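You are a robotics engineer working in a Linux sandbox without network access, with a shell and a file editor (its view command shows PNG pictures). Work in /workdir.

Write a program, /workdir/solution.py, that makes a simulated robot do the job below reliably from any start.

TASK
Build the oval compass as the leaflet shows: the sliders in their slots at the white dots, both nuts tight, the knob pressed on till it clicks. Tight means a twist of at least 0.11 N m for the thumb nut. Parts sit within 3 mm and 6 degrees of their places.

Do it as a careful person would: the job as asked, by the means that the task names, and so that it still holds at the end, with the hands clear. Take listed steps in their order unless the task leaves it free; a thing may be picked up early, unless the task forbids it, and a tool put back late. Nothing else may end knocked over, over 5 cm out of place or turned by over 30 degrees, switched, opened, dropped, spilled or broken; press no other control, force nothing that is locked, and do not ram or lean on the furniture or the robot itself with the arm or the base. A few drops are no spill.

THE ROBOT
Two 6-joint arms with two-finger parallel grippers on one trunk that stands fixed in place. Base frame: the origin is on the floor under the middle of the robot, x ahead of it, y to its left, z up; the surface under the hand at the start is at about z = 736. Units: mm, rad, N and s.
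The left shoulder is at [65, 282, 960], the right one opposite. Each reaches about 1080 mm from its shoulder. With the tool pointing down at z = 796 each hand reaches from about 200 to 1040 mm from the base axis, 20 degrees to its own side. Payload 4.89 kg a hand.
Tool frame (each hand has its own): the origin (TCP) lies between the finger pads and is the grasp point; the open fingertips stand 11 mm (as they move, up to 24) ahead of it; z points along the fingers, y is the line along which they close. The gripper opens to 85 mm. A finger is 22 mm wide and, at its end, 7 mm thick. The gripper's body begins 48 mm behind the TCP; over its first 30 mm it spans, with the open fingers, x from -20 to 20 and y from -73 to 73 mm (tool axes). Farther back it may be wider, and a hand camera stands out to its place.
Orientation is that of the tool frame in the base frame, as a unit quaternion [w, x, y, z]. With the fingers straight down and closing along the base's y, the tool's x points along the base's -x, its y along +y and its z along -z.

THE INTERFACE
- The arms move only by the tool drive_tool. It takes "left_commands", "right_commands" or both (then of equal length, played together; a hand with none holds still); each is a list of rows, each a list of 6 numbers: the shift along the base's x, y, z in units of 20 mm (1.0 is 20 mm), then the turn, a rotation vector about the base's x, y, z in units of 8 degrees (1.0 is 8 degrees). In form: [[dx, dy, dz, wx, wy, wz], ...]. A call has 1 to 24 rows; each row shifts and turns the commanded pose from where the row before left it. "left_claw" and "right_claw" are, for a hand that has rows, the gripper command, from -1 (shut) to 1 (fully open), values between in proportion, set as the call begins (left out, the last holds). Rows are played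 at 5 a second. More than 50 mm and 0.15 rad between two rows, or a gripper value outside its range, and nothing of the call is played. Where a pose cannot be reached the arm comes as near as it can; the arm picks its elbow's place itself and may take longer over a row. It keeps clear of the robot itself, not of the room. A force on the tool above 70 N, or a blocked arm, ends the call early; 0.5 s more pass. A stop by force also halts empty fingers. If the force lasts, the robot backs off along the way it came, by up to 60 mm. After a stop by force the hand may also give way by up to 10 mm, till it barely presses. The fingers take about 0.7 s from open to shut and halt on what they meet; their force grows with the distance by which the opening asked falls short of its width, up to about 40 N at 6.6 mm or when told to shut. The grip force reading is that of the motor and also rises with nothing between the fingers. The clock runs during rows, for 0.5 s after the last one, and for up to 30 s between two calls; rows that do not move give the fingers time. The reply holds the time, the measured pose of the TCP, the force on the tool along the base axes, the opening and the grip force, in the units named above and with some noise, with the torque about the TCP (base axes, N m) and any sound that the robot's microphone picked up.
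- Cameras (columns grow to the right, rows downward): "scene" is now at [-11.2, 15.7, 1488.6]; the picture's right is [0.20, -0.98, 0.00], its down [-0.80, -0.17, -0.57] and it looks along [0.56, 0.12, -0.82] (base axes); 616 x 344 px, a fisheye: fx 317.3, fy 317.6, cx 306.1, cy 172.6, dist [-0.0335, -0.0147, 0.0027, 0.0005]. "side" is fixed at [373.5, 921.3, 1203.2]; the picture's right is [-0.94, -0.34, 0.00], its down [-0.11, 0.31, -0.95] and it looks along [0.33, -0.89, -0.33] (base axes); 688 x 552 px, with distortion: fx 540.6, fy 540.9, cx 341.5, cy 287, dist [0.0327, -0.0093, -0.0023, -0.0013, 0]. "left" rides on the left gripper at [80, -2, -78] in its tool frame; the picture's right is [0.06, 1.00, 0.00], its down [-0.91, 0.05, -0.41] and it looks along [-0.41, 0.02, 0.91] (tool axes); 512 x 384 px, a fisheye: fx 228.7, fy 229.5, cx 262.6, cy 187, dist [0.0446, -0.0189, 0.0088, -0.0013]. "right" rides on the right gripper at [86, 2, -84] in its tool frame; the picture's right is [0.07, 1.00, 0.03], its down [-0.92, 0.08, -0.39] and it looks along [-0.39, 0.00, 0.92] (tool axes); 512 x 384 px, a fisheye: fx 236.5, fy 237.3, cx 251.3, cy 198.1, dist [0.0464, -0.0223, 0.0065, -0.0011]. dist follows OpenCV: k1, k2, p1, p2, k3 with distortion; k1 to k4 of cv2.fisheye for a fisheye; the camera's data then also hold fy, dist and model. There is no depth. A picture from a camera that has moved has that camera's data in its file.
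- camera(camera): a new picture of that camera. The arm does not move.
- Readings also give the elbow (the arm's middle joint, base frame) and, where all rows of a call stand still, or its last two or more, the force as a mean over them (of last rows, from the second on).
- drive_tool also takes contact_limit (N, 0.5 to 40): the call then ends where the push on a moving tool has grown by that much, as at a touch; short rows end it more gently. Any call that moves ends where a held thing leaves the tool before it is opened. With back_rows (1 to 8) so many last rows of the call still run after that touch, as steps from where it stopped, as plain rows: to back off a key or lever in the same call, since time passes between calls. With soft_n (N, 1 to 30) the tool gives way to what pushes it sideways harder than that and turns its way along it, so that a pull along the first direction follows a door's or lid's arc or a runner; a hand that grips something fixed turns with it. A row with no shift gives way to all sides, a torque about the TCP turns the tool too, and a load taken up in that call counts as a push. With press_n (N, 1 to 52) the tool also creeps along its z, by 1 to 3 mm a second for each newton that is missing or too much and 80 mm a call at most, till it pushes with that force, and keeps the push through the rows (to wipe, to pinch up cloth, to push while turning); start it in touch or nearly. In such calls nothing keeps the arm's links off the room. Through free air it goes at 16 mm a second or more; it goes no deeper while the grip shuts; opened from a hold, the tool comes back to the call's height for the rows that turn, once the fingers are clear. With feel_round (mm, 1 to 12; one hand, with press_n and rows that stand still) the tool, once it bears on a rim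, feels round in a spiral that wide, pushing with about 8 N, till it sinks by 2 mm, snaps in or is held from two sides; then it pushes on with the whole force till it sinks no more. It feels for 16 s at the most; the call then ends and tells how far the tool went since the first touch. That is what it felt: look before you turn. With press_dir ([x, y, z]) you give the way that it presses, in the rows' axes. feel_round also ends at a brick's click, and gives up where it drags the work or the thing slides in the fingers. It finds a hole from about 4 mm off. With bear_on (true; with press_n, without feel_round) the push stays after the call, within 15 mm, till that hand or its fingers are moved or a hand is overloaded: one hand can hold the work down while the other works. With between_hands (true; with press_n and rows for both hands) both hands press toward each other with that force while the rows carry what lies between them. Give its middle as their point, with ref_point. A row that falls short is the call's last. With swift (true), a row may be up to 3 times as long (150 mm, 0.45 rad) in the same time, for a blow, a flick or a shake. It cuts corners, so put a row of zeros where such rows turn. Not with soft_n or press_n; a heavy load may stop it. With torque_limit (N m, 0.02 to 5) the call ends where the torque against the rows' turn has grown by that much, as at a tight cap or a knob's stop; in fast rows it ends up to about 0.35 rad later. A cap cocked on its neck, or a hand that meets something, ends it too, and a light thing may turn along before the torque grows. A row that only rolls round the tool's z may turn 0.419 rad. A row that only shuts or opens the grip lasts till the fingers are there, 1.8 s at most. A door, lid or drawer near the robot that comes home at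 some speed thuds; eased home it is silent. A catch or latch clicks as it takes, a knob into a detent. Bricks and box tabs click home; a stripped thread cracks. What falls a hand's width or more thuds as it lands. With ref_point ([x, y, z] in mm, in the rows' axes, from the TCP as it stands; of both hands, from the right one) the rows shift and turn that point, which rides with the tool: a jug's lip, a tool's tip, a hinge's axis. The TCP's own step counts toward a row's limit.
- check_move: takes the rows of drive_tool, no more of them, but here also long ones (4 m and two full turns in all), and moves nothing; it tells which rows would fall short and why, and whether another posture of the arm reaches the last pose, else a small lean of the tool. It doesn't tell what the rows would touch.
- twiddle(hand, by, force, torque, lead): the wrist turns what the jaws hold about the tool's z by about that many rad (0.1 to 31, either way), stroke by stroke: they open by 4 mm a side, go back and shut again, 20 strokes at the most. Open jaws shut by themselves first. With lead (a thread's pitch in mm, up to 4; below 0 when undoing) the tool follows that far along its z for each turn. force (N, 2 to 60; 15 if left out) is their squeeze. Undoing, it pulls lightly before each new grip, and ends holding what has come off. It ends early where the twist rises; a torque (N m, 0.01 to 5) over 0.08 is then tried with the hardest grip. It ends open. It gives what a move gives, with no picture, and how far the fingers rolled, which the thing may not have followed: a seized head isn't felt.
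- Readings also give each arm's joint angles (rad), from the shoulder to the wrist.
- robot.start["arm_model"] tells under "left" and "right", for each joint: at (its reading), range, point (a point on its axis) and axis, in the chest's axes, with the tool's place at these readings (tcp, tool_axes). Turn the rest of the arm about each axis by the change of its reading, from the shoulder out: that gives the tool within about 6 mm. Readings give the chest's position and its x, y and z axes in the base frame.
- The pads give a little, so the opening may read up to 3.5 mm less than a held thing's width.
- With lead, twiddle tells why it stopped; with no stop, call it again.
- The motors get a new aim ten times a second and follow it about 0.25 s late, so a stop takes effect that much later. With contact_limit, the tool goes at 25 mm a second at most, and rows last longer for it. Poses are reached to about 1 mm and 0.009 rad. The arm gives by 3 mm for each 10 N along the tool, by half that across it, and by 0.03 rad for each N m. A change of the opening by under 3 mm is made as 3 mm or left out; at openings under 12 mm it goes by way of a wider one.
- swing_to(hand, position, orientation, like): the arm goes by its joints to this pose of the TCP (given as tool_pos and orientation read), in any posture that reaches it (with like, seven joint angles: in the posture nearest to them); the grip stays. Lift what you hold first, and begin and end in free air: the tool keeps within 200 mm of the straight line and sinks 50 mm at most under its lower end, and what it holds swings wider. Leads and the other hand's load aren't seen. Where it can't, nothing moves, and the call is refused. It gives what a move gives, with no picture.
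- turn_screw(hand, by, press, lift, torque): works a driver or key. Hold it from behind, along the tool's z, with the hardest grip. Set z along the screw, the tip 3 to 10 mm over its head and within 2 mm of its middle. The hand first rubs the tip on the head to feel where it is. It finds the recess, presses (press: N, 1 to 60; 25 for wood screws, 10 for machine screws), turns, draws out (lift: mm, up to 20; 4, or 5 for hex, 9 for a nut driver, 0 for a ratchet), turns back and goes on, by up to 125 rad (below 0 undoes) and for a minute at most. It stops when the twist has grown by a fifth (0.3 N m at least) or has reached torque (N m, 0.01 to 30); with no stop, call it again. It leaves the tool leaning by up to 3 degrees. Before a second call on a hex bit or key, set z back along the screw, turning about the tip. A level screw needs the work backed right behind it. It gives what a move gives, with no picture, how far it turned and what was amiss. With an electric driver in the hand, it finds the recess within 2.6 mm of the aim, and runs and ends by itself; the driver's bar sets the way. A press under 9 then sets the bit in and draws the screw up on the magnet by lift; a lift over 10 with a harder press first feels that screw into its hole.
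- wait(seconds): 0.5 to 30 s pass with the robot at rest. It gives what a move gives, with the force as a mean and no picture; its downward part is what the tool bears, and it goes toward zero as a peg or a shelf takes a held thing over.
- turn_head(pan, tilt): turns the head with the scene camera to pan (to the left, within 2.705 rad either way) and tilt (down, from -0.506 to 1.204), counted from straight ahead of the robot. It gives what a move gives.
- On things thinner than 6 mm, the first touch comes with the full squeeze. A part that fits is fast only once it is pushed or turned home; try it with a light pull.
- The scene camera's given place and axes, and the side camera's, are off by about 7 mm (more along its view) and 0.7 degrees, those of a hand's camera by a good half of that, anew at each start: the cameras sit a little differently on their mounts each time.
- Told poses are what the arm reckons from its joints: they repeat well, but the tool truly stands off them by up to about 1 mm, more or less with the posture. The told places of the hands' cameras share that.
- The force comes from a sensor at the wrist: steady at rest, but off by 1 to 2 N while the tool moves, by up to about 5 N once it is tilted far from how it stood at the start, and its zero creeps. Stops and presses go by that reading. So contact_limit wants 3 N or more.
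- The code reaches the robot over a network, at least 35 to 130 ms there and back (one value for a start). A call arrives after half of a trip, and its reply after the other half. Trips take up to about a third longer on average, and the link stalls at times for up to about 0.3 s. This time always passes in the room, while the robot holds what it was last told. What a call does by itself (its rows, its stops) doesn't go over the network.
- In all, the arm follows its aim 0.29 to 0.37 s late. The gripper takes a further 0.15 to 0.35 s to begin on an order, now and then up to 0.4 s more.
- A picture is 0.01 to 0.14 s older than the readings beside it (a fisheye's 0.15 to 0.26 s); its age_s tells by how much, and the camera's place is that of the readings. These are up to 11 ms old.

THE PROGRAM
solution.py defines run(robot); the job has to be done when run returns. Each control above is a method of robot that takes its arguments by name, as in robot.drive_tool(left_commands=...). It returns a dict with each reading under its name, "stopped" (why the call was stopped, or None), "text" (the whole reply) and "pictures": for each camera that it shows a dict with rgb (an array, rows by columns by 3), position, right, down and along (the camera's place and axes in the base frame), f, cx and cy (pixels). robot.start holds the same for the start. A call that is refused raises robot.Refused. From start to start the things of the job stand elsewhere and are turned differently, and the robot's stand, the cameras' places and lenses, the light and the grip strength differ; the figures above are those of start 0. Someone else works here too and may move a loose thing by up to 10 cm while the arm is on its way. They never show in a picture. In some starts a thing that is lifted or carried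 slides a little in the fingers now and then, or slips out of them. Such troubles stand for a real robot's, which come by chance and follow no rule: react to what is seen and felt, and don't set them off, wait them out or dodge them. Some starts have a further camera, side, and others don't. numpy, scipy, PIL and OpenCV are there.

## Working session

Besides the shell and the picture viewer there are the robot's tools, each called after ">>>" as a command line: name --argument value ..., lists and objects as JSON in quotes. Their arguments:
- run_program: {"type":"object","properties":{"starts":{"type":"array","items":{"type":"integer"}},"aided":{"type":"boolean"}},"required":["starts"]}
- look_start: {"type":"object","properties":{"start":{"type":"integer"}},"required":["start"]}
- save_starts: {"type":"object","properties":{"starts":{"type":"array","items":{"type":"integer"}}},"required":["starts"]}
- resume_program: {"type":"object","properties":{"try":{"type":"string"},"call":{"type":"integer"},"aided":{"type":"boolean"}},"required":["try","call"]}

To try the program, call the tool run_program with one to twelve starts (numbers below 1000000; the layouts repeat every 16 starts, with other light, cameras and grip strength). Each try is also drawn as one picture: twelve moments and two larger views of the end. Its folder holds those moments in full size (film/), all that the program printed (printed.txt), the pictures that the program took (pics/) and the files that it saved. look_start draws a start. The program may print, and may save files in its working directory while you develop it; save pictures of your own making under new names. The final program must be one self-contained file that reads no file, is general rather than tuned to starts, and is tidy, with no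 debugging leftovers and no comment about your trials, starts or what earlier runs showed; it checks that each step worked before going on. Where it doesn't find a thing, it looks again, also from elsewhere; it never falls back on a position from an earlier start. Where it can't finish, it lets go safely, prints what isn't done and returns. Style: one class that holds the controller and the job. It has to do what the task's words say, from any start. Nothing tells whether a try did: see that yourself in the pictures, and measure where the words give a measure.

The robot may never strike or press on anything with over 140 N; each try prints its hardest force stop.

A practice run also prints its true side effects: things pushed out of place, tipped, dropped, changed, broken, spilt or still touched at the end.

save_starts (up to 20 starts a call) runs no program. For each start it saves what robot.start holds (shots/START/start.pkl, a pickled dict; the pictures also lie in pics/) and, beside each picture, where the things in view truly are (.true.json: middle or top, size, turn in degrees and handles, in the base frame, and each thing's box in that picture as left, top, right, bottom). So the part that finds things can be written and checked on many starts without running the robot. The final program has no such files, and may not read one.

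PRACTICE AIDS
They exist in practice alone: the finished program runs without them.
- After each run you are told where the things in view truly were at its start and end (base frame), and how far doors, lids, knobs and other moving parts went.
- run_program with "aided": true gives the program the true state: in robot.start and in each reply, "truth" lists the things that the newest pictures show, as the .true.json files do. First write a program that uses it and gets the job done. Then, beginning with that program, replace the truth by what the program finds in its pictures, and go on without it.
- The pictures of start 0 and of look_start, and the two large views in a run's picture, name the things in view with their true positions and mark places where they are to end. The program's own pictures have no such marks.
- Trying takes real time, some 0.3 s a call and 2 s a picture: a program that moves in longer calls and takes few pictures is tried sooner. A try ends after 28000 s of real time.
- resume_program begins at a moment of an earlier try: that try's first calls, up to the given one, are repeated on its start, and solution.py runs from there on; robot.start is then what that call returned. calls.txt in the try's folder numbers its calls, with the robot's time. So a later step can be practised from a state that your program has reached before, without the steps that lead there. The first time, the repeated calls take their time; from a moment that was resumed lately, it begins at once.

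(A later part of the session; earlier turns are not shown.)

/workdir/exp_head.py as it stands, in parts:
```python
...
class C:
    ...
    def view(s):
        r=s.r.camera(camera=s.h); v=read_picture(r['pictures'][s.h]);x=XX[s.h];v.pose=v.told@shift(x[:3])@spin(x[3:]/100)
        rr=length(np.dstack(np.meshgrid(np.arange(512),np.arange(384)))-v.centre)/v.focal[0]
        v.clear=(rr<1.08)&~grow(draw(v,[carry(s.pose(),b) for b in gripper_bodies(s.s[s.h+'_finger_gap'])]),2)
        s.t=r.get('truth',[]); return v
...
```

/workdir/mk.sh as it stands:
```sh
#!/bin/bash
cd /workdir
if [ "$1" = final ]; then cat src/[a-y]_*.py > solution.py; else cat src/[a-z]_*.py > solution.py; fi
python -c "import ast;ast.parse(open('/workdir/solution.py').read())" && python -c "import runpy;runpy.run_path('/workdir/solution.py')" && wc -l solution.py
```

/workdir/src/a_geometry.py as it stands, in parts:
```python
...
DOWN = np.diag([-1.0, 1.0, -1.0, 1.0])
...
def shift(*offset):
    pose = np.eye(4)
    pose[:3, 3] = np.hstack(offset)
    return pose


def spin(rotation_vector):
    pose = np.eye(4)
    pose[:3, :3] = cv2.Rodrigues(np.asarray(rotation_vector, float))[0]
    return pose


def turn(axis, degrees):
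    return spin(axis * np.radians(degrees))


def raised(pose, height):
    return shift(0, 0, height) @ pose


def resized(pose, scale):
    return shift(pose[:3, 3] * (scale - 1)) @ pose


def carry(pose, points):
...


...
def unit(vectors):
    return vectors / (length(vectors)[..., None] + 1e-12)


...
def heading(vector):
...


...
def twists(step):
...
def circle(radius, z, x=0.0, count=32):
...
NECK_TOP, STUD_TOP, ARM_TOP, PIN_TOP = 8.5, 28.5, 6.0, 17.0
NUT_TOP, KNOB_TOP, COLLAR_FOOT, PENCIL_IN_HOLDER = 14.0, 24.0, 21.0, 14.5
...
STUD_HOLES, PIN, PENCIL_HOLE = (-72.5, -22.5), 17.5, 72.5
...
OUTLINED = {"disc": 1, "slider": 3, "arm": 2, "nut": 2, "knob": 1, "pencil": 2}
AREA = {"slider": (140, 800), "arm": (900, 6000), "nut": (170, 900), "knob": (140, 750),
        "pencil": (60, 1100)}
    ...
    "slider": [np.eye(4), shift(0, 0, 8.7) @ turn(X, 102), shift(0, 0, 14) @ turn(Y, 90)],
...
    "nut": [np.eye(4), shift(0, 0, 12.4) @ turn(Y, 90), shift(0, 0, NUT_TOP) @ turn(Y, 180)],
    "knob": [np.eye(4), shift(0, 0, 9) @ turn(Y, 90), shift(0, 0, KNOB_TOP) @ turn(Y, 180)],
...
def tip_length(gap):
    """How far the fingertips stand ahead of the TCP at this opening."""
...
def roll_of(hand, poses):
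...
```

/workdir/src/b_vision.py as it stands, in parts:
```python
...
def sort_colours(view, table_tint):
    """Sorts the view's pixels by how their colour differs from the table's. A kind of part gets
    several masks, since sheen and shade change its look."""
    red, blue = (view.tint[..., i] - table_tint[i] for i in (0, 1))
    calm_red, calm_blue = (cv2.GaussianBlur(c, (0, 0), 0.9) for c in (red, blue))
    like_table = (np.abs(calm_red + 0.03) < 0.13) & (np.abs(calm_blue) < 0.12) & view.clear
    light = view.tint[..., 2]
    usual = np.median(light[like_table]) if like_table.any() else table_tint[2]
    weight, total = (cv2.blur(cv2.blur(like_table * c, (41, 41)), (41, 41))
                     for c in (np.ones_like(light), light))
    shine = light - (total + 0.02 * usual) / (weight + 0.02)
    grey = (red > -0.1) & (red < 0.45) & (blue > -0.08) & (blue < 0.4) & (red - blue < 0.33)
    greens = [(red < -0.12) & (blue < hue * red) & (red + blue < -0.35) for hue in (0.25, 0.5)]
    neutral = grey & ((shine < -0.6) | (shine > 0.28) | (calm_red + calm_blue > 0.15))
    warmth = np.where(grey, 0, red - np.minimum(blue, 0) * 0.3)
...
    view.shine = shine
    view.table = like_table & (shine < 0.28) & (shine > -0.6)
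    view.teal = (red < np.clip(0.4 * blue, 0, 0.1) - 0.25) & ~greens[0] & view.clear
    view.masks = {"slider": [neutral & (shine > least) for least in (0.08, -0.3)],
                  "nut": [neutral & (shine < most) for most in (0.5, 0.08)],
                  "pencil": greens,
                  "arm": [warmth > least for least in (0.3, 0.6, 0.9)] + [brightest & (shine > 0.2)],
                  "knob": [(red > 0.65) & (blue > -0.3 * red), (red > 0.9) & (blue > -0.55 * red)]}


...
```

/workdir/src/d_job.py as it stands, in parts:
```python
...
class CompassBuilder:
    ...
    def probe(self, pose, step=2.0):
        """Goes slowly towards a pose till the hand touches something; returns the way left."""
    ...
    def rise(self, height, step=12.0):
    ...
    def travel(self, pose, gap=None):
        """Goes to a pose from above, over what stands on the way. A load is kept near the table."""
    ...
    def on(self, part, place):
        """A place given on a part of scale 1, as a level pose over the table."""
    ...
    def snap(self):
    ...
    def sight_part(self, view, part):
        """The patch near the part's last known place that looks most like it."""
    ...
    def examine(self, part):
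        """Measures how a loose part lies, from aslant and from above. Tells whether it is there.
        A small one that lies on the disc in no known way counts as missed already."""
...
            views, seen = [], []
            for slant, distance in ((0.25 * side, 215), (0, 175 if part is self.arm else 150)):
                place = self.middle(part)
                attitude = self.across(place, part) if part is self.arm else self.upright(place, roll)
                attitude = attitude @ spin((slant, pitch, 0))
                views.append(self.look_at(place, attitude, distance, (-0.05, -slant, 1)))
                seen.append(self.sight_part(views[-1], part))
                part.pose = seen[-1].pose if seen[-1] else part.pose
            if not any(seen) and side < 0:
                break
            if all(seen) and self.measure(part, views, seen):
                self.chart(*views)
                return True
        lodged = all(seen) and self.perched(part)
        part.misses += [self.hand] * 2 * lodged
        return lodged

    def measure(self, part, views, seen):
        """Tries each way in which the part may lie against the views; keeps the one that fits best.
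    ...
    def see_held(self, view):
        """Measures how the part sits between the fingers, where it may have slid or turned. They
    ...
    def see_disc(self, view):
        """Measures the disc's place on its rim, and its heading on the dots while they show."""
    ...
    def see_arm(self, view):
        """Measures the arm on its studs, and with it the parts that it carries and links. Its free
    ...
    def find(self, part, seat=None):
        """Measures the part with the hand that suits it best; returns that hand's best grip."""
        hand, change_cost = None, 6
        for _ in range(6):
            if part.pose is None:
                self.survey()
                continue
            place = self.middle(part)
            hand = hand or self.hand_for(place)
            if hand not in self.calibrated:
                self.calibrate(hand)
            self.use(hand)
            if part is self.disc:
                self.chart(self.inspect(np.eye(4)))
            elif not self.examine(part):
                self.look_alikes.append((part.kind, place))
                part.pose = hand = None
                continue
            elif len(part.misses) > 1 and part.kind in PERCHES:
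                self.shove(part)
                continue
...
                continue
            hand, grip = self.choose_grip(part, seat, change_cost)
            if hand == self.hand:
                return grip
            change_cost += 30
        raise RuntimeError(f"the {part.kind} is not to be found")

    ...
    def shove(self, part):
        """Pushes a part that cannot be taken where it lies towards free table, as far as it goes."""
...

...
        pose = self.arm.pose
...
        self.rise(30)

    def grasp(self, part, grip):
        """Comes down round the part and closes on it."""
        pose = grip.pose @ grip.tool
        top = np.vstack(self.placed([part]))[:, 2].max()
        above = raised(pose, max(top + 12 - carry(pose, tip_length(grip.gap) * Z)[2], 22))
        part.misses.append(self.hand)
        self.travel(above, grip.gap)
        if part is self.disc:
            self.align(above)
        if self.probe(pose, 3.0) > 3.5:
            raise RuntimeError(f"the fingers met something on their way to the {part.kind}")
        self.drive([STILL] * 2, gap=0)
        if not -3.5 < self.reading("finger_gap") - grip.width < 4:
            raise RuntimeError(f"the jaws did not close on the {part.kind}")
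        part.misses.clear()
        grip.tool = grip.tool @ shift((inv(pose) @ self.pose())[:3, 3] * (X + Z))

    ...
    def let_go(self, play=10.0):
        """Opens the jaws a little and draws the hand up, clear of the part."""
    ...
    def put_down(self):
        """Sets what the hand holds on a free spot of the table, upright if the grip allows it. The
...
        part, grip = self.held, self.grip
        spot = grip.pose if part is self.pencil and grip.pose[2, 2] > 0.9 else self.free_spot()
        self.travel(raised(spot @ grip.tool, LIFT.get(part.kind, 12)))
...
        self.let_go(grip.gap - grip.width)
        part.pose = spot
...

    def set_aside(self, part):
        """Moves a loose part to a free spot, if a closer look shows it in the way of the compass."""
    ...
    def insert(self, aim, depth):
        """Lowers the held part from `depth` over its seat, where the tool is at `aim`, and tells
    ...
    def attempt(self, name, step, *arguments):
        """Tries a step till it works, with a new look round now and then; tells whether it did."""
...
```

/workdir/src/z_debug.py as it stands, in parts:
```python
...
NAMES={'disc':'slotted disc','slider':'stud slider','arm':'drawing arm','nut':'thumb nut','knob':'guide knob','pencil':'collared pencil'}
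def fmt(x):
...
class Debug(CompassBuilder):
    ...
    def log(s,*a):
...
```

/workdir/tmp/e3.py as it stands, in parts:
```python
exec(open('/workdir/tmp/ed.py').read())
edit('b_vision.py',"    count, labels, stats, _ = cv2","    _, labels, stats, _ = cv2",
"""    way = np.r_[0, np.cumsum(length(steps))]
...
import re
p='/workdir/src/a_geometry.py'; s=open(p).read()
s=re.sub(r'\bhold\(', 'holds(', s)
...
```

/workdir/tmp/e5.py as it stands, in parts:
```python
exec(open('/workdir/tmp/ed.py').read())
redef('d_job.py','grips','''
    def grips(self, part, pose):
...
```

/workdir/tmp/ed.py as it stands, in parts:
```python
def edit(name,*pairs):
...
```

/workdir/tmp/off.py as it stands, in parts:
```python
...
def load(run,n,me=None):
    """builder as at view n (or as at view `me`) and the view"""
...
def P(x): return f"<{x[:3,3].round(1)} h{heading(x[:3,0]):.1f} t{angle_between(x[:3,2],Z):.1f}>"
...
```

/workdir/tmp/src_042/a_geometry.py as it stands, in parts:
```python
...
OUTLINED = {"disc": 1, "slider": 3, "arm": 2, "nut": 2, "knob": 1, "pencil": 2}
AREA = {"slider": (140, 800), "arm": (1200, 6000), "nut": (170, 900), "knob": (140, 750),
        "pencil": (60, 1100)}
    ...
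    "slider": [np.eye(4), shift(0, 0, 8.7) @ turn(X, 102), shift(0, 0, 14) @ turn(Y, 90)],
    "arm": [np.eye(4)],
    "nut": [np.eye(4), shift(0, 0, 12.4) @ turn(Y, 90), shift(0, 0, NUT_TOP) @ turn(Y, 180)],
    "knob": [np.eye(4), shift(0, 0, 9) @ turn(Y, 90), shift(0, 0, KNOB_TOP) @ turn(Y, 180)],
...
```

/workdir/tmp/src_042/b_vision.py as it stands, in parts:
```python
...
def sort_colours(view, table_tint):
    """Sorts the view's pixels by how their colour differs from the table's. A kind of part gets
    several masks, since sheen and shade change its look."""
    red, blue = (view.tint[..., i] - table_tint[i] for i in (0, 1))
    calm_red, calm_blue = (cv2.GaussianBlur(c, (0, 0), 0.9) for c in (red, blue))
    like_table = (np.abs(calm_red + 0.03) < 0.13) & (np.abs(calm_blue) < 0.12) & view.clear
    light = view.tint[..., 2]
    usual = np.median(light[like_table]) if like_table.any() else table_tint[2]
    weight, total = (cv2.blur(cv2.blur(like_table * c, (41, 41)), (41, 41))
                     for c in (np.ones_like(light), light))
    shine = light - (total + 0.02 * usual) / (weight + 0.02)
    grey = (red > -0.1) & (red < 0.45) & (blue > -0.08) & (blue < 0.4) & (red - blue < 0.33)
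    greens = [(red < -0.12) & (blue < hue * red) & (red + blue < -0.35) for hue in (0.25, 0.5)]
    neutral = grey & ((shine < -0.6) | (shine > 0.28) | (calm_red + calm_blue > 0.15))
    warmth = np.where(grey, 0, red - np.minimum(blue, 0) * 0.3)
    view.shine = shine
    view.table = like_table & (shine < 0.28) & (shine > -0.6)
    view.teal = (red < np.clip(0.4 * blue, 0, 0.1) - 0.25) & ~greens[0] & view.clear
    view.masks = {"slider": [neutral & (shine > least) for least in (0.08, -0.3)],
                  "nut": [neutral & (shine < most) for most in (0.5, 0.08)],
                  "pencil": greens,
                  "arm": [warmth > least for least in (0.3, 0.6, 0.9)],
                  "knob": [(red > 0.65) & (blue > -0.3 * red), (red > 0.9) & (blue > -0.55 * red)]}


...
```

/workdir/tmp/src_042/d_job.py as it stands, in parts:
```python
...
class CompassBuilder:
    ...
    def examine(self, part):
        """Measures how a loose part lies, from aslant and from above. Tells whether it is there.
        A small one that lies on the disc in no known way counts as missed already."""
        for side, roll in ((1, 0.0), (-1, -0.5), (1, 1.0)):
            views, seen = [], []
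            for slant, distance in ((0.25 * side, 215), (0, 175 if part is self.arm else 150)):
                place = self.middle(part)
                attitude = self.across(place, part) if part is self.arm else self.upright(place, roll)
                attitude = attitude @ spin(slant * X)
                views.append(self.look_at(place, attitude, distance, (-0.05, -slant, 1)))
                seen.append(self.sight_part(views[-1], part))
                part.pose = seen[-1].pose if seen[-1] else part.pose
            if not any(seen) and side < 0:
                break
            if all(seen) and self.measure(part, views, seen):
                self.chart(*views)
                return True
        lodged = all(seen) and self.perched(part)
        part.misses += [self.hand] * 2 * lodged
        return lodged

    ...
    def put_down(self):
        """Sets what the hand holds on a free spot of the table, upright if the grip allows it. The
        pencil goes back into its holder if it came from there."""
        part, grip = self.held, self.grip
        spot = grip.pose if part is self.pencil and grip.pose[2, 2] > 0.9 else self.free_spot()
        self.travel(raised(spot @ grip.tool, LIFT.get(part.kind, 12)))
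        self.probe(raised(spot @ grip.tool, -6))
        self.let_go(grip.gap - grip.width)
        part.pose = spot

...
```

View /workdir/tmp/x.png

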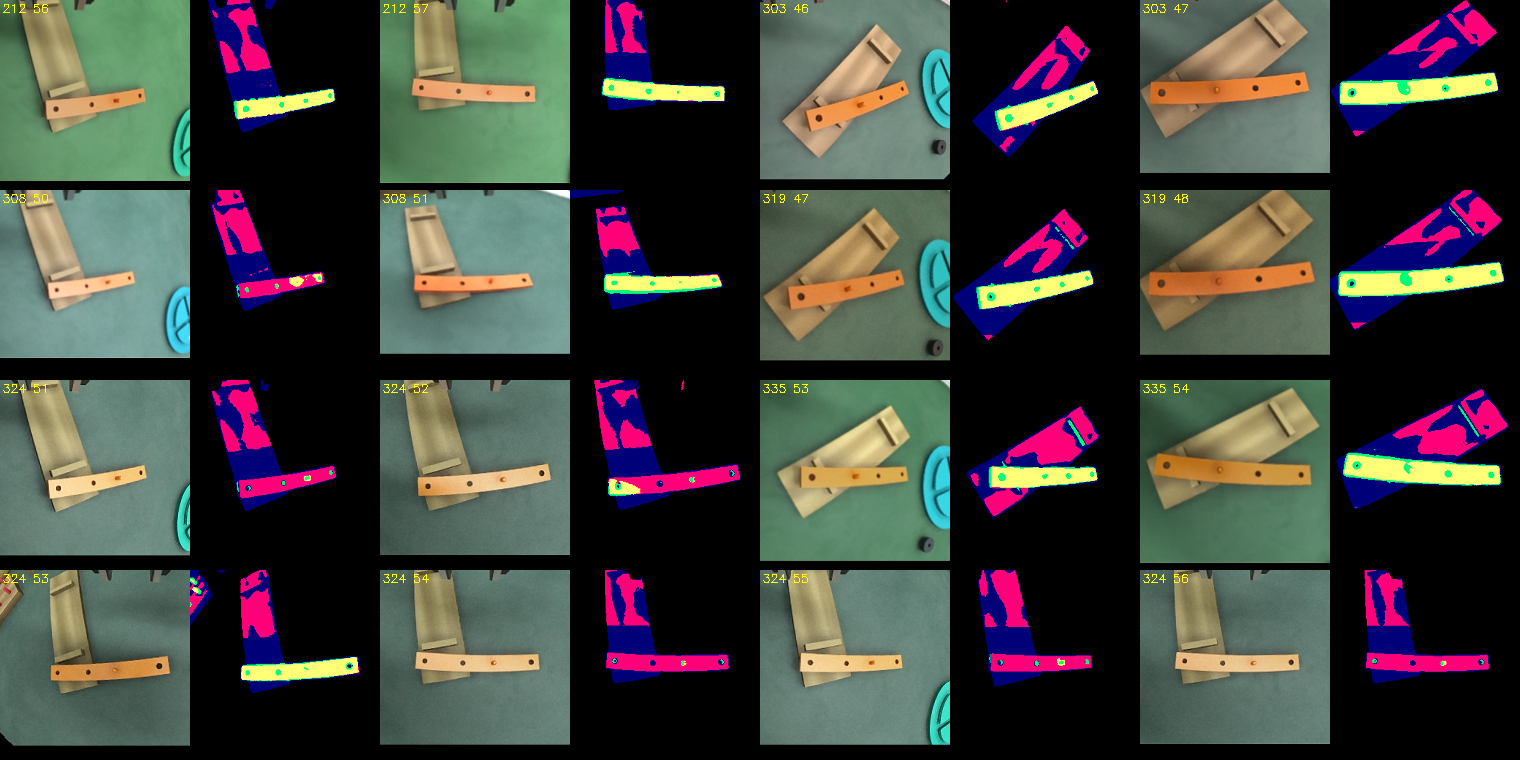

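```bash
cd /workdir && cat > tmp/e.py <<'EOF'
exec(open('/workdir/tmp/ed.py').read())
edit('b_vision.py','''    view.shine = shine
''','''    glow = cv2.GaussianBlur(view.rgb[..., 0], (0, 0), 1.0) * (warmth > 0.3)
    brightest = glow > 0.85 * cv2.dilate(cv2.erode(glow, np.ones((7, 7))), np.ones((121, 121)))
    view.shine = shine
''','''[warmth > least for least in (0.3, 0.6, 0.9)],''','''[warmth > least for least in (0.3, 0.6, 0.9)] + [brightest & (shine > 0.2)],''')
edit('a_geometry.py','''"arm": (1200, 6000)''','''"arm": (900, 6000)''',
'''    "arm": [np.eye(4)],
''','''    "arm": [np.eye(4), shift(0, 0, 11) @ turn(X, 90), shift(0, 0, 11) @ turn(X, -90)],
''')
edit('d_job.py','''        for side, roll in ((1, 0.0), (-1, -0.5), (1, 1.0)):''','''        for side, roll, pitch in ((1, 0.0, 0.0), (-1, -0.5, 0.2), (1, 1.0, -0.2)):''',
'''attitude @ spin(slant * X)''','''attitude @ spin((slant, pitch, 0))''',
'''                self.shove(part)
                continue
''','''                self.shove(part)
                continue
            elif part is self.arm and abs(part.pose[2, 1]) > 0.9:
                self.topple_arm()
                continue
''','''    def grasp(self, part, grip):''','''    def topple_arm(self):
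        """Pushes an arm that stands on its edge or on its pin over, towards its underside."""
        pose = self.arm.pose
        ahead = unit(np.cross(Z, pose[:3, 0]))
        ahead *= -1 if ahead @ pose[:3, 2] > 0 else 1
        place = carry(pose, (-10, 0, ARM_TOP / 2)) + (tip_length(4) + 8 * abs(pose[2, 1])) * Z
        tools = shift(place) @ turn(Z, heading(ahead)) @ twists(180) @ DOWN
        tool = tools[np.abs(roll_of(self.hand, tools)).argmin()]
        self.travel(shift(25 * Z - 28 * ahead) @ tool, gap=4)
        self.probe(shift(-6 * Z - 28 * ahead) @ tool, 3.0)
        self.probe(shift(3 * Z + 2 * ahead) @ tool)
        self.rise(30)

    def grasp(self, part, grip):''',
'''        pencil goes back into its holder if it came from there."""''','''        pencil goes back into its holder if it came from there. An arm that touches down early is
        upside down."""''',
'''        self.probe(raised(spot @ grip.tool, -6))
        self.let_go(grip.gap - grip.width)
        part.pose = spot
''','''        height = self.probe(raised(spot @ grip.tool, -6)) - 6
        self.let_go(grip.gap - grip.width)
        part.pose = spot
        if part is self.arm and height > 7:
            part.pose = raised(spot, height - 3)
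            self.topple_arm()
''')
EOF
python tmp/e.py; ./mk.sh; awk 'length>104' src/[a-d]*.py; cat tmp/mkres.sh
cat > tmp/a.py <<'EOF'
exec(open('/workdir/tmp/off.py').read())
for run,ns in (('043_start324',[(51,52),(53,54),(55,56),(77,78)]),('043_start330',[(47,48),(50,51),(55,56),(57,58),(59,60),(71,72),(73,74)])):
  for pair in ns:
    b,_=load(run,pair[0]); vs=[load(run,n)[1] for n in pair]
    seen=[b.sight_part(v,b.arm) for v in vs]
    print(run,pair,[s and (round(s.score,2),len(s.guesses)) for s in seen],all(seen) and b.measure(b.arm,vs,seen),P(b.arm.pose),b.arm.pose[:3,2].round(2))
EOF
python tmp/a.py
```

```text
1946 solution.py
#!/bin/bash
# mkres.sh run:view ...  < body (python using b); picks the state whose tool pose matches
cd /workdir; ./mk.sh >/dev/null
cat >> solution.py <<EOT

def run(robot):
    global CHAOS
    CHAOS=()
    ds=[pickle.load(gzip.open('/workdir/runs/%s/v%03d.pkl'%(x.split(':')[0],int(x.split(':')[1])))) for x in "$*".split()]
    d=min(ds,key=lambda d:sum(length(np.subtract(d['state'][h+'_tool_pos'],robot.start[h+'_tool_pos'])) for h in HANDS))
    b=Debug.__new__(Debug); vars(b).update(d['me'])
    b.heights=b.heights.astype(np.float32); b.robot=Spy(robot); b.state=robot.start
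    def S(t=''): print(t,fmt(b.pose()),b.reading('ft_force'),b.reading('moment'),b.reading('finger_gap'),(b.state['stopped'] or '')[:200],b.state.get('heard') or '')
EOT
sed 's/^/    /' >> solution.py
043_start324 (51, 52) [(np.float64(0.7), 1), (np.float64(0.73), 1)] True <[737.3 336.4   7. ] h-74.0 t4.9> [ 0.03 -0.08  1.  ]
043_start324 (53, 54) [(np.float64(0.9), 1), (np.float64(0.79), 1)] True <[737.6 336.2   6.8] h-74.0 t4.8> [ 0.04 -0.08  1.  ]
043_start324 (55, 56) [(np.float64(0.69), 1), (np.float64(0.79), 1)] True <[737.3 336.3   6.9] h-74.0 t4.9> [ 0.04 -0.08  1.  ]
043_start324 (77, 78) [(np.float64(0.71), 1), (np.float64(0.75), 1)] True <[737.5 336.3   6.7] h-74.0 t4.7> [ 0.03 -0.08  1.  ]
043_start330 (47, 48) [(np.float64(0.91), 1), (np.float64(0.91), 1)] True <[774.9 211.3   0. ] h152.1 t0.0> [-0. -0.  1.]
043_start330 (50, 51) [(np.float64(0.96), 1), (np.float64(0.87), 1)] True <[720.2  46.3  17.8] h-68.9 t3.4> [0.04 0.05 1.  ]
043_start330 (55, 56) [(np.float64(0.94), 1), (np.float64(0.91), 1)] True <[654.2 235.8   7.8] h-0.9 t48.6> [0.01 0.75 0.66]
043_start330 (57, 58) [(np.float64(0.76), 2), (np.float64(0.76), 2)] True <[654.2 238.6  10.5] h-0.6 t90.0> [-0.01 -1.    0.  ]
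043_start330 (59, 60) [(np.float64(0.77), 2), (np.float64(0.75), 2)] True <[654.3 238.4  10.5] h-0.7 t90.0> [-0.01 -1.    0.  ]
043_start330 (71, 72) [(np.float64(0.7), 2), (np.float64(0.81), 2)] True <[654.1 239.1  10.4] h-0.6 t90.0> [-0.01 -1.   -0.  ]
043_start330 (73, 74) [(np.float64(0.86), 3), (np.float64(0.81), 2)] True <[654.3 239.3  10.5] h-0.5 t90.0> [-0.01 -1.   -0.  ]
```

```bash
cd /workdir && tmp/mkres.sh 043_start330:50 <<'EOF'
b.set_aside(b.arm); S()
print(b.attempt('arm',b.fit_arm))
EOF
grep "snap v50" runs/043_start330/log.txt
```

```text
160   338    snap v50 left <[685.8 137.4 117.3] h-143.1 t165.8>
```

>>> resume_program --try "043_start330" --call 160 --aided true

```text
start 330: the program ran to its end; ended at 517 s after 84 calls; force stops 0; side effects: none; picture: runs/044_start330/film.png
truly, at the start (base frame, mm): slotted disc middle [820.0, 2.0, 750.0], turned -106.0 degrees; stud slider middle [758.0, -121.0, 756.0], turned -167.0 degrees; stud slider middle [757.0, -229.0, 756.0], turned -90.0 degrees; drawing arm middle [775.0, 212.0, 750.0], turned 152.0 degrees; collared pencil middle [834.0, -122.0, 793.0], turned -103.0 degrees; thumb nut middle [572.0, -34.0, 749.0], turned 83.0 degrees; thumb nut middle [655.0, -34.0, 749.0], turned 163.0 degrees; guide knob middle [636.0, -85.0, 751.0], turned -173.0 degrees; set case middle [640.0, -448.0, 747.0], turned -93.0 degrees; case lid middle [824.0, -510.0, 750.0], turned -98.0 degrees; set case middle [590.0, -562.0, 747.0], turned -86.0 degrees; stem cap middle [666.0, 478.0, 769.0], turned -92.0 degrees; lead tube middle [802.0, 418.0, 780.0], turned -74.0 degrees; stem cap middle [710.0, 477.0, 769.0], turned -92.0 degrees; lead tube middle [791.0, 460.0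, 780.0], turned -74.0 degrees; pencil holder middle [834.0, -122.0, 759.0], turned -103.0 degrees
truly, at the end (base frame, mm): slotted disc middle [680.0, 73.0, 750.0], turned -106.0 degrees; stud slider middle [643.0, 84.0, 763.0], turned 164.0 degrees; stud slider middle [671.0, 46.0, 763.0], turned 76.0 degrees; drawing arm middle [685.0, 29.0, 766.0], turned -53.0 degrees; collared pencil middle [834.0, -122.0, 793.0], turned -103.0 degrees; thumb nut middle [572.0, -34.0, 749.0], turned 83.0 degrees; thumb nut middle [655.0, -34.0, 749.0], turned 163.0 degrees; guide knob middle [636.0, -85.0, 751.0], turned -173.0 degrees; pencil holder middle [834.0, -122.0, 759.0], turned -103.0 degrees; arm rest middle [855.0, 332.0, 751.0], turned -69.0 degrees; leaflet middle [1057.0, 13.0, 878.0], turned -98.0 degrees; stem cap middle [669.0, 550.0, 769.0], turned -92.0 degrees; stem cap middle [668.0, 514.0, 769.0], turned -92.0 degrees; stem cap middle [666.0, 478.0, 769.0], turned -92.0 degrees; peg block middle [690.0, 513.0, 754.0], turned -92.0 degrees; stem cap middle [713.0, 548.0, 769.0], turned -92.0 degrees
 <[645.5 226.9  67.6] h90.0 t179.8> [-0.3, -0.3, -0.2] [0.03, -0.03, 0.02] 4.5  
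arm: the jaws did not close on the arm
True
```

```bash
cd /workdir && tmp/lg 044_start330 0 190 "fit |snap|sight_part|align|see_disc|drive|probe|grasp \\\\(sl|see_slider|nudge" 260 | sed -E 's/\(sight.*\)\)\)//'
```

```text
grep: Unmatched ( or \(
```

```bash
cd /workdir && grep -E "measure|put_down|grasp .arm|TOUCH|changed by|true_up|see_arm" runs/044_start330/log.txt | sed -E 's/ +/ /g; s/\(sight.*\)\)\)//' | cut -c1-190
```

```text
 4 343 measure (arm, (v0, v1),  -> True arm <[720.1 46.3 17.6] h-68.9 t4.0> ERR [-0.5 0.7 11. ] true yaw -69.0 tilt 178
 7 352 grasp (arm, grip(lean 0 cost 3.7 direct False at [-9.9 0. 1.6])) -> None 
 10 360 drive 11 None {'contact_limit': 4} <[645.7 225.3 35.9] h-179.9 t179.9> F [-0.5, -0.2, 0.4] M 0.01 gap 20.6 stopped in row 4 (left hand): the force on the tool changed by as much 
 16 376 put_down () -> None 
 20 382 measure (arm, (v2, v3),  -> False arm <[654. 240.9 -0. ] h179.9 t0.0> ERR [-1. 4.9 1.4] true yaw 0.0 tilt 131
 24 388 measure (arm, (v4, v5),  -> False arm <[654.1 241.8 -0. ] h179.9 t0.0> ERR [-0.9 5.8 1.4] true yaw 0.0 tilt 131
 28 394 measure (arm, (v6, v7),  -> True arm <[654.3 237.8 8.1] h-0.1 t48.3> ERR [-0.7 7.8 6.8] true yaw 0.0 tilt 131
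 31 404 grasp (arm, grip(lean 0 cost 0.6 direct False at [-9.5 0. 1.1])) RAISED the jaws did not close on the arm
 37 414 measure (arm, (v8, v9),  -> True arm <[654.2 240.6 10.5] h-0.2 t90.0> ERR [ 0.2 0.5 -0.2] true yaw 0.0 tilt 90
 45 432 measure (arm, (v10, v11),  -> True arm <[654.3 248.7 0. ] h-0.2 t0.0> ERR [-0.7 -0.3 0.4] true yaw 0.0 tilt 0
 51 450 measure (arm, (v12, v13),  -> True arm <[654. 249.1 -0. ] h-0.1 t0.0> ERR [-1. 0.1 0.5] true yaw 0.0 tilt 0
 67 478 measure (arm, (v17, v18),  -> True arm <[654.2 248.9 0. ] h-0.1 t0.0> ERR [-0.8 -0.1 0.5] true yaw 0.0 tilt 0
 70 488 grasp (arm, grip(lean 0 cost 1.2 direct True at [-10. 0. 1.4])) -> None 
 80 510 drive 21 None {'contact_limit': 4} <[678.4 37.1 41.1] h127.0 t179.8> F [0.4, -0.1, 2.1] M 0.01 gap 20.6 stopped in row 20 (right hand): the force on the tool changed by as mu 
 84 517 see_arm (v20) -> True arm <[684.5 29.3 15.3] h-52.7 t1.0> ERR [-0.4 0.2 -0.2] true yaw -53.0 tilt 1(0.69, 0.13) disc h-106.5
 84 517 true_up () -> None 
```

```bash
cd /workdir && cat > tmp/e.py <<'EOF'
exec(open('/workdir/tmp/ed.py').read())
edit('a_geometry.py','''    "arm": [np.eye(4), shift(0, 0, 11) @ turn(X, 90), shift(0, 0, 11) @ turn(X, -90)],
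''','''    "arm": [shift(0, 0, height) @ turn(X, roll)
            for height, roll in ((0, 0), (11, 90), (11, -90), (12.4, 131), (12.4, -131))],
''')
edit('d_job.py','abs(part.pose[2, 1]) > 0.9:','part.pose[2, 2] < 0.45:')
EOF
python tmp/e.py; python tmp/a.py; tmp/mkres.sh 043_start330:50 <<'EOF'
b.set_aside(b.arm); S()
print(b.attempt('arm',b.fit_arm))
EOF
```

```text
043_start324 (51, 52) [(np.float64(0.7), 3), (np.float64(0.73), 3)] True <[737.3 336.4   7. ] h-74.0 t4.9> [ 0.03 -0.08  1.  ]
043_start324 (53, 54) [(np.float64(0.9), 3), (np.float64(0.79), 3)] True <[737.6 336.2   6.8] h-74.0 t4.8> [ 0.04 -0.08  1.  ]
043_start324 (55, 56) [(np.float64(0.69), 3), (np.float64(0.79), 3)] True <[737.3 336.3   6.9] h-74.0 t4.9> [ 0.04 -0.08  1.  ]
043_start324 (77, 78) [(np.float64(0.71), 3), (np.float64(0.75), 3)] True <[737.5 336.3   6.7] h-74.0 t4.7> [ 0.03 -0.08  1.  ]
043_start330 (47, 48) [(np.float64(0.91), 3), (np.float64(0.91), 3)] True <[774.9 211.3   0. ] h152.1 t0.0> [-0. -0.  1.]
043_start330 (50, 51) [(np.float64(0.96), 3), (np.float64(0.87), 3)] True <[720.2  46.3  17.8] h-68.9 t3.4> [0.04 0.05 1.  ]
043_start330 (55, 56) [(np.float64(0.94), 3), (np.float64(0.91), 3)] True <[654.2 240.2  11.8] h-0.9 t131.0> [-0.01 -0.75 -0.66]
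043_start330 (57, 58) [(np.float64(0.76), 4), (np.float64(0.76), 2)] True <[654.2 238.6  10.5] h-0.6 t90.0> [-0.01 -1.    0.  ]
043_start330 (59, 60) [(np.float64(0.77), 2), (np.float64(0.75), 3)] True <[654.3 238.4  10.5] h-0.7 t90.0> [-0.01 -1.    0.  ]
043_start330 (71, 72) [(np.float64(0.7), 4), (np.float64(0.81), 4)] True <[654.1 239.1  10.4] h-0.6 t90.0> [-0.01 -1.   -0.  ]
043_start330 (73, 74) [(np.float64(0.86), 5), (np.float64(0.81), 4)] True <[654.3 239.3  10.5] h-0.5 t90.0> [-0.01 -1.   -0.  ]
```

>>> resume_program --try "043_start330" --call 160 --aided true

```text
start 330: the program ran to its end; ended at 453 s after 50 calls; force stops 0; side effects: none; picture: runs/045_start330/film.png
truly, at the start (base frame, mm): slotted disc middle [820.0, 2.0, 750.0], turned -106.0 degrees; stud slider middle [758.0, -121.0, 756.0], turned -167.0 degrees; stud slider middle [757.0, -229.0, 756.0], turned -90.0 degrees; drawing arm middle [775.0, 212.0, 750.0], turned 152.0 degrees; collared pencil middle [834.0, -122.0, 793.0], turned -103.0 degrees; thumb nut middle [572.0, -34.0, 749.0], turned 83.0 degrees; thumb nut middle [655.0, -34.0, 749.0], turned 163.0 degrees; guide knob middle [636.0, -85.0, 751.0], turned -173.0 degrees; set case middle [640.0, -448.0, 747.0], turned -93.0 degrees; case lid middle [824.0, -510.0, 750.0], turned -98.0 degrees; set case middle [590.0, -562.0, 747.0], turned -86.0 degrees; stem cap middle [666.0, 478.0, 769.0], turned -92.0 degrees; lead tube middle [802.0, 418.0, 780.0], turned -74.0 degrees; stem cap middle [710.0, 477.0, 769.0], turned -92.0 degrees; lead tube middle [791.0, 460.0, 780.0], turned -74.0 degrees; pencil holder middle [834.0, -122.0, 759.0], turned -103.0 degrees
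truly, at the end (base frame, mm): slotted disc middle [680.0, 73.0, 750.0], turned -106.0 degrees; stud slider middle [643.0, 84.0, 763.0], turned 164.0 degrees; stud slider middle [671.0, 45.0, 763.0], turned 76.0 degrees; drawing arm middle [684.0, 29.0, 766.0], turned -53.0 degrees; collared pencil middle [834.0, -122.0, 793.0], turned -103.0 degrees; thumb nut middle [572.0, -34.0, 749.0], turned 83.0 degrees; thumb nut middle [655.0, -34.0, 749.0], turned 163.0 degrees; guide knob middle [636.0, -85.0, 751.0], turned -173.0 degrees; pencil holder middle [834.0, -122.0, 759.0], turned -103.0 degrees; arm rest middle [855.0, 332.0, 751.0], turned -69.0 degrees; set case middle [590.0, -562.0, 747.0], turned -86.0 degrees; leaflet middle [1057.0, 13.0, 878.0], turned -98.0 degrees; set case middle [640.0, -448.0, 747.0], turned -93.0 degrees; lead tube middle [802.0, 418.0, 780.0], turned -74.0 degrees; lead tube middle [791.0, 460.0, 780.0], turned -74.0 degrees; tube block middle [836.0, 450.0, 755.0], turned -74.0 degrees
 <[644.9 226.2  68.6] h89.8 t179.6> [-0.5, -0.5, -0.5] [0.08, -0.06, -0.02] 4.5  
True
```

```bash
cd /workdir && grep -E "measure|put_down|grasp .arm|true_up|see_arm" runs/045_start330/log.txt | sed -E 's/ +/ /g; s/\(sight.*\)\)\)//' | cut -c1-190;  tmp/lg 043_start329 380 470 "fit |snap|sight_part|align|see_disc|probe" 230 | sed -E 's/\(sight.*\)\)\)//' | sed -n '/fit_knob/,$p'
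```

```text
 4 343 measure (arm, (v0, v1),  -> True arm <[720. 46.3 17.7] h-68.9 t3.8> ERR [-0.6 0.7 11.1] true yaw -69.0 tilt 178
 7 353 grasp (arm, grip(lean 0 cost 3.6 direct False at [-9.8 0. 1.2])) -> None 
 16 378 put_down () -> None 
 20 383 measure (arm, (v2, v3),  -> True arm <[653.6 248.9 11.8] h-0.4 t131.0> ERR [-0.5 0.8 -0.2] true yaw 0.0 tilt 131
 28 401 measure (arm, (v4, v5),  -> True arm <[654.1 263.8 10.5] h-0.8 t90.0> ERR [ 0. -0.3 -0.2] true yaw -1.0 tilt 90
 36 419 measure (arm, (v6, v7),  -> True arm <[654.1 271. 0. ] h-0.9 t0.0> ERR [ 0.1 -0. 0.4] true yaw -1.0 tilt 0
 39 429 grasp (arm, grip(lean 0 cost 1.2 direct True at [-9.9 0. 1.2])) -> None 
 50 453 see_arm (v9) -> True arm <[683.5 29.3 15.6] h-53.4 t0.3> ERR [-0.4 0.2 0. ] true yaw -53.0 tilt 1(0.62, 0.63) disc h-106.6
 50 453 true_up () -> None 
```

```bash
cd /workdir && tmp/lg 043_start329 300 470 "fit |snap|sight_part|align|see_disc|probe" 200 | sed -E 's/\(sight.*\)\)\)//' | sed -n '/fit_knob/,$p'
```

```text
352 770 fit_knob () -> None 
356 778 measure (pencil, (v67, v68),  -> True pencil <[844.1 54.3 13.8] h152.3 t0.0>
356 778 choose_grip (pencil, <[425.9 170.3 1.2] h-153.1 t0.0>, 6) -> (left, grip(lean 0 cost 0.0 direct True at [0. 0. 33.8])) 
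358 786 drive 18 c4 <[844.5 54.5 71.9] h167.4 t179.7> F [0.2, 0.3, -0.1] M 0.01 gap 18.8 
359 788 drive 2 0 {} <[844.5 54.5 72.] h167.4 t179.7> F [0.1, 0.2, 0.0] M 0.01 gap 6.0 
359 788 grasp (pencil, grip(lean 0 cost 0.0 direct True at [-0.3 0. 34.2])) -> None 
363 799 see_arm (v69) -> True arm <[487. 201.3 15.6] h-153.2 t0.1>(1.00, 1.56) disc h150.8
363 799 see_held (v69) -> None pencil <[477.8 136.6 28.6] h116.7 t0.4>
366 808 drive 5 c4 <[425. 170.4 83.6] h26.8 t179.8> F [-0.1, 0.0, -0.1] M 0.01 gap 6.0 
367 811 drive 18 c4 <[424.9 170. 67.9] h26.8 t179.7> F [0.3, 0.3, 2.3] M 0.02 gap 6.0 TOUCH
367 811 insert (<[425.2 170. 59.4] h26.8 t180.0>, 19.99) -> False 
370 819 see_arm (v70) -> True arm <[488. 202. 15.7] h-152.9 t0.0>(2.49, 1.98) disc h150.8
370 819 see_held (v70) -> None pencil <[479.8 135.9 28.3] h116.7 t0.2>
373 828 drive 5 c4 <[425.7 170.1 83.5] h26.6 t179.9> F [-0.1, -0.1, -0.1] M 0.01 gap 6.0 
377 836 drive 18 c4 <[425. 170.1 69.2] h27.1 t179.7> F [-0.4, -0.2, 2.1] M 0.0 gap 6.0 TOUCH
377 836 insert (<[426.1 170.4 59.6] h27.1 t180.0>, 19.99) -> False 
380 844 see_arm (v71) -> True arm <[488.4 202.3 15.7] h-153.2 t0.1>(2.60, 2.50) disc h151.0
380 844 see_held (v71) -> None pencil <[480.7 136.2 28.6] h117.1 t0.3>
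383 853 drive 5 c4 <[425.6 172.1 83.6] h26.5 t179.8> F [-0.2, 0.2, 0.4] M 0.01 gap 6.0 
384 856 drive 18 c4 <[425. 171.7 68.1] h27.0 t179.7> F [-0.1, 0.1, 1.9] M 0.01 gap 6.0 TOUCH
384 856 insert (<[425.6 171.6 59.5] h26.8 t180.0>, 19.99) -> False 
384 856 fit_pencil () RAISED the pencil does not go into its place
387 869 drive 20 c4 <[844.4 54.6 85.5] h167.4 t179.6> F [0.3, 0.0, 0.5] M 0.01 gap 6.0 TOUCH
389 872 put_down () -> None 
389 872 recover () -> None 
393 879 measure (pencil, (v72, v73),  -> True pencil <[899.8 76.6 10.2] h146.4 t95.5>
393 879 choose_grip (pencil, <[426.8 171.2 1.3] h-153.2 t0.0>, 6) -> (left, grip(lean 115 cost 153.6 direct False at [2.4 0. 26.8])) 
395 886 drive 9 c4 <[914.8 66.8 39.2] h146.4 t160.4> F [0.9, 0.0, 0.4] M -0.04 gap 26.8 TOUCH
395 886 grasp (pencil, grip(lean 115 cost 153.6 direct False at [2.4 0. 26.8])) RAISED the fingers met something on their way to the pencil
395 886 fit_pencil () RAISED the fingers met something on their way to the pencil
397 889 recover () -> None 
405 905 measure (pencil, (v76, v77),  -> True pencil <[900. 75.9 10.2] h147.0 t95.5>
405 905 choose_grip (pencil, <[426.8 171.2 1.3] h-153.2 t0.0>, 6) -> (left, grip(lean 115 cost 153.6 direct False at [2.4 0. 26.8])) 
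407 912 drive 9 c4 <[915.6 65.5 36.2] h146.8 t160.7> F [0.9, 0.3, 0.1] M -0.04 gap 26.8 TOUCH
407 912 grasp (pencil, grip(lean 115 cost 153.6 direct False at [2.4 0. 26.8])) RAISED the fingers met something on their way to the pencil
407 912 fit_pencil () RAISED the fingers met something on their way to the pencil
409 915 recover () -> None 
413 924 measure (pencil, (v78, v79),  -> True pencil <[899.7 76.9 10.2] h146.0 t95.5>
413 924 shove (pencil) -> None 
417 933 measure (pencil, (v80, v81),  -> True pencil <[899.8 76.7 10.2] h146.2 t95.5>
417 933 choose_grip (pencil, <[426.8 171.2 1.3] h-153.2 t0.0>, 6) -> (left, grip(lean 115 cost 153.6 direct False at [2.4 0. 26.8])) 
419 940 drive 9 c4 <[914.7 65.6 30.9] h146.1 t160.5> F [0.2, -0.2, 0.9] M -0.03 gap 26.8 TOUCH
420 942 drive 2 0 {} <[914.7 65.6 30.9] h146.2 t160.5> F [0.4, -0.1, 0.6] M -0.03 gap 15.2 
420 942 grasp (pencil, grip(lean 115 cost 153.6 direct False at [-0.7 0. 26.6])) -> None 
421 944 free_spot () -> <[630. 0. 10.2] h-153.8 t95.5> 
424 959 drive 20 c4 <[646.2 8. 30.8] h-153.8 t160.5> F [0.5, -1.1, 0.0] M 0.03 gap 15.2 TOUCH
426 962 put_down () -> None 
434 973 measure (pencil, (v84, v85),  -> True pencil <[630.3 -0.1 10.2] h-152.5 t95.5>
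434 973 choose_grip (pencil, <[426.8 171.2 1.3] h-153.2 t0.0>, 6) -> (left, grip(lean 52 cost 30.6 direct True at [-3.1 0. 44.3])) 
436 980 drive 9 c4 <[684.2 28.1 27.3] h-152.5 t136.4> F [-0.5, 2.1, 0.1] M 0.32 gap 18.8 
437 982 drive 2 0 {} <[684.2 28.1 27.3] h-152.5 t136.4> F [-0.7, 2.1, 0.0] M 0.32 gap 6.0 
437 982 grasp (pencil, grip(lean 52 cost 30.6 direct True at [-4. 0. 44.1])) -> None 
440 990 see_arm (v86) -> True arm <[488.6 202.4 15.6] h-153.2 t0.2>(2.73, 3.25) disc h151.0
440 990 see_held (v86) -> None pencil <[454.6 161.9 33.7] h-86.5 t53.9>
442 996 drive 5 c4 <[434.1 193.3 84.2] h71.6 t126.7> F [-0.1, 2.3, 1.3] M 0.17 gap 6.0 
445 1003 drive 18 c4 <[434.4 193.4 59.7] h72.4 t126.1> F [0.4, 2.3, 1.5] M 0.13 gap 6.0 
445 1003 insert (<[434.2 193.3 59.3] h71.8 t126.2>, 19.99) -> True 
449 1011 see_arm (v87) -> True arm <[488.6 202.6 15.6] h-153.1 t0.2>(2.67, 3.20, 6.57) disc h151.2
449 1011 confirm (pencil, <[57.5 0. 6.] h0.0 t0.0>) -> None 
451 1013 see_arm (v88) -> True arm <[489.1 202.8 15.7] h-153.2 t0.1>(2.68, 3.12, 6.63) disc h151.1
453 1022 drive 9 c4 <[475. 195.1 54.1] h-153.0 t179.7> F [-0.2, 0.0, 0.1] M 0.01 gap 26.8 
454 1023 drive 2 0 {} <[474.9 195.1 54.1] h-153.0 t179.7> F [-0.1, 0.1, 0.3] M 0.01 gap 16.8 
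454 1023 grasp (arm, ns) -> None 
455 1025 drive 4 c4 <[470.6 196.7 54.3] h-155.4 t179.7> F [0.1, 0.4, -0.3] M 0.0 gap 16.8 
457 1028 nudge (arm, <[485.1 204. 15.7] h-155.8 t0.0>, <[17.5 0. 15.] h0.0 t0.0>, 18.00) -> None 
460 1034 see_arm (v89) -> True arm <[486.3 200.3 15.7] h-152.2 t0.0>(0.80, 1.24, 6.73) disc h151.6
463 1044 drive 9 c4 <[472.1 192.7 54.5] h-152.2 t179.8> F [0.2, 0.1, 0.0] M 0.01 gap 29.6 
464 1046 drive 2 0 {} <[472.1 192.7 54.6] h-152.2 t179.8> F [0.3, 0.1, 0.1] M 0.01 gap 17.2 
464 1046 grasp (arm, ns) -> None 
465 1047 drive 3 c4 <[469.8 195.7 54.6] h-155.3 t179.9> F [0.3, -0.1, -0.2] M 0.0 gap 17.2 
467 1050 nudge (arm, <[484.5 202.8 15.7] h-155.3 t0.0>, <[17.5 0. 15.] h0.0 t0.0>, 18.00) -> None 
469 1056 see_arm (v90) -> True arm <[484.3 202.2 15.7] h-155.1 t0.1>(0.19, 0.67, 0.67) disc h151.6
469 1056 true_up () -> None 
469 1056 fit_pencil () -> None 
```

```bash
cd /workdir && cat > tmp/a.py <<'EOF'
import re,glob
for f in sorted(glob.glob('runs/0[234]*/log.txt')):
    if int(f[5:8])<26: continue
    L=open(f).read().split('\n'); out=[]; held=None
    for i,l in enumerate(L):
        m=re.search(r'see_held.*None (\w+)',l)
        if m: held=m.group(1); j=i
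        if ' insert ' in l and held=='pencil' and 'RAISED' not in l:
            aim=[float(x) for x in re.search(r'<\[(.*?)\]',l).group(1).split()]
            ds=[x for x in L[j:i] if ' drive ' in x][1:]
            out.append(' '.join('%.1f%s'%(float(re.search(r'<\[(.*?)\]',x).group(1).split()[2])-aim[2],re.search(r'F (\[.*?\])',x).group(1).replace(' ','') if 'changed' in x else '') for x in ds))
    if out: print(f[5:8],f.split('start')[1][:-8],' | '.join(out),end=' ;  ')
EOF
python tmp/a.py
```

```text
026 34  ;  026 35  ;  026 36  ;  026 37  ;  026 38  ;  026 41  ;  026 42  ;  026 43  ;  026 46  ;  026 47  ;  029 101  ;  029 107  ;  029 109  ;  029 112  ;  029 14  ;  029 22  ;  029 25  ;  030 201  ;  030 208  ;  035 209  ;  035 211  ;  035 214  ;  035 217  ;  035 218  ;  036 300 -1.8[1.0,-1.9,1.5] ;  036 301 -2.6[-0.6,-0.2,1.7] ;  036 302 -2.3[0.2,-0.2,0.6] ;  036 303 -1.2[0.6,-0.1,0.7] ;  036 304 -3.6[0.2,0.0,0.3] ;  036 305 -2.4[1.3,0.0,1.0] ;  036 308 -1.1[-2.2,-1.3,1.1] ;  036 309 0.3[0.3,0.5,2.4] ;  036 310 -1.1[-0.1,-0.3,1.4] ;  036 311 0.0[-1.5,1.2,2.8] ;  041 307 -0.8 ;  042 312 -0.9 ;  042 313 -0.2 ;  042 314 -0.3 ;  042 315 -0.7 ;  042 316 -1.4 ;  042 317 -0.8 ;  042 318 -0.6 ;  042 319 -1.8 ;  042 320 0.4 ;  042 321 0.2 ;  042 322 -0.4 ;  042 323 -0.1 ;  043 325 0.7 ;  043 326 -1.5 ;  043 327 0.4 ;  043 328 -1.3 ;  043 329 8.5[0.3,0.3,2.3] | 9.6[-0.4,-0.2,2.1] | 8.6[-0.1,0.1,1.9] | 0.4 ;  043 331 -0.3 ;  043 332 -1.1 ;  043 333 -1.5 ;  043 334 -0.7 ;  043 335 0.0 ;  
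```

```bash
cd /workdir && tmp/mkres.sh 043_start329:69 <<'EOF'
def T():
    b.snap(); print([(t['name'][-6:],t['centre'],t['yaw'],t['tilt']) for t in b.robot.truth if t['name'] in (NAMES['arm'],NAMES['pencil'],NAMES['disc'])])
v=b.snap(); b.see_disc(v); b.see_arm(v); print(fmt(b.pencil.pose)); b.see_held(v); T(); print(fmt(b.pencil.pose),fmt(b.arm.pose))
seat=b.on(b.arm,shift(PENCIL_HOLE, 0, ARM_TOP - COLLAR_FOOT))
aim=seat@turn(Z,heading(b.pencil.pose[:3,0])-heading(seat[:3,0]))@b.grip.tool
print(b.insert(aim,20),fmt(aim)); S(); T()
here=b.pose()
for i,p in enumerate(circle(1.5,0,count=6)):
    b.probe(shift(p-(0,0,3))@shift(here[:2,3],b.pose()[2,3])@resized(here,0)); S(i)
b.probe(raised(b.pose(),aim[2,3]-b.pose()[2,3]-0.5)); S(); T()
EOF
```

```text
(no output)
```

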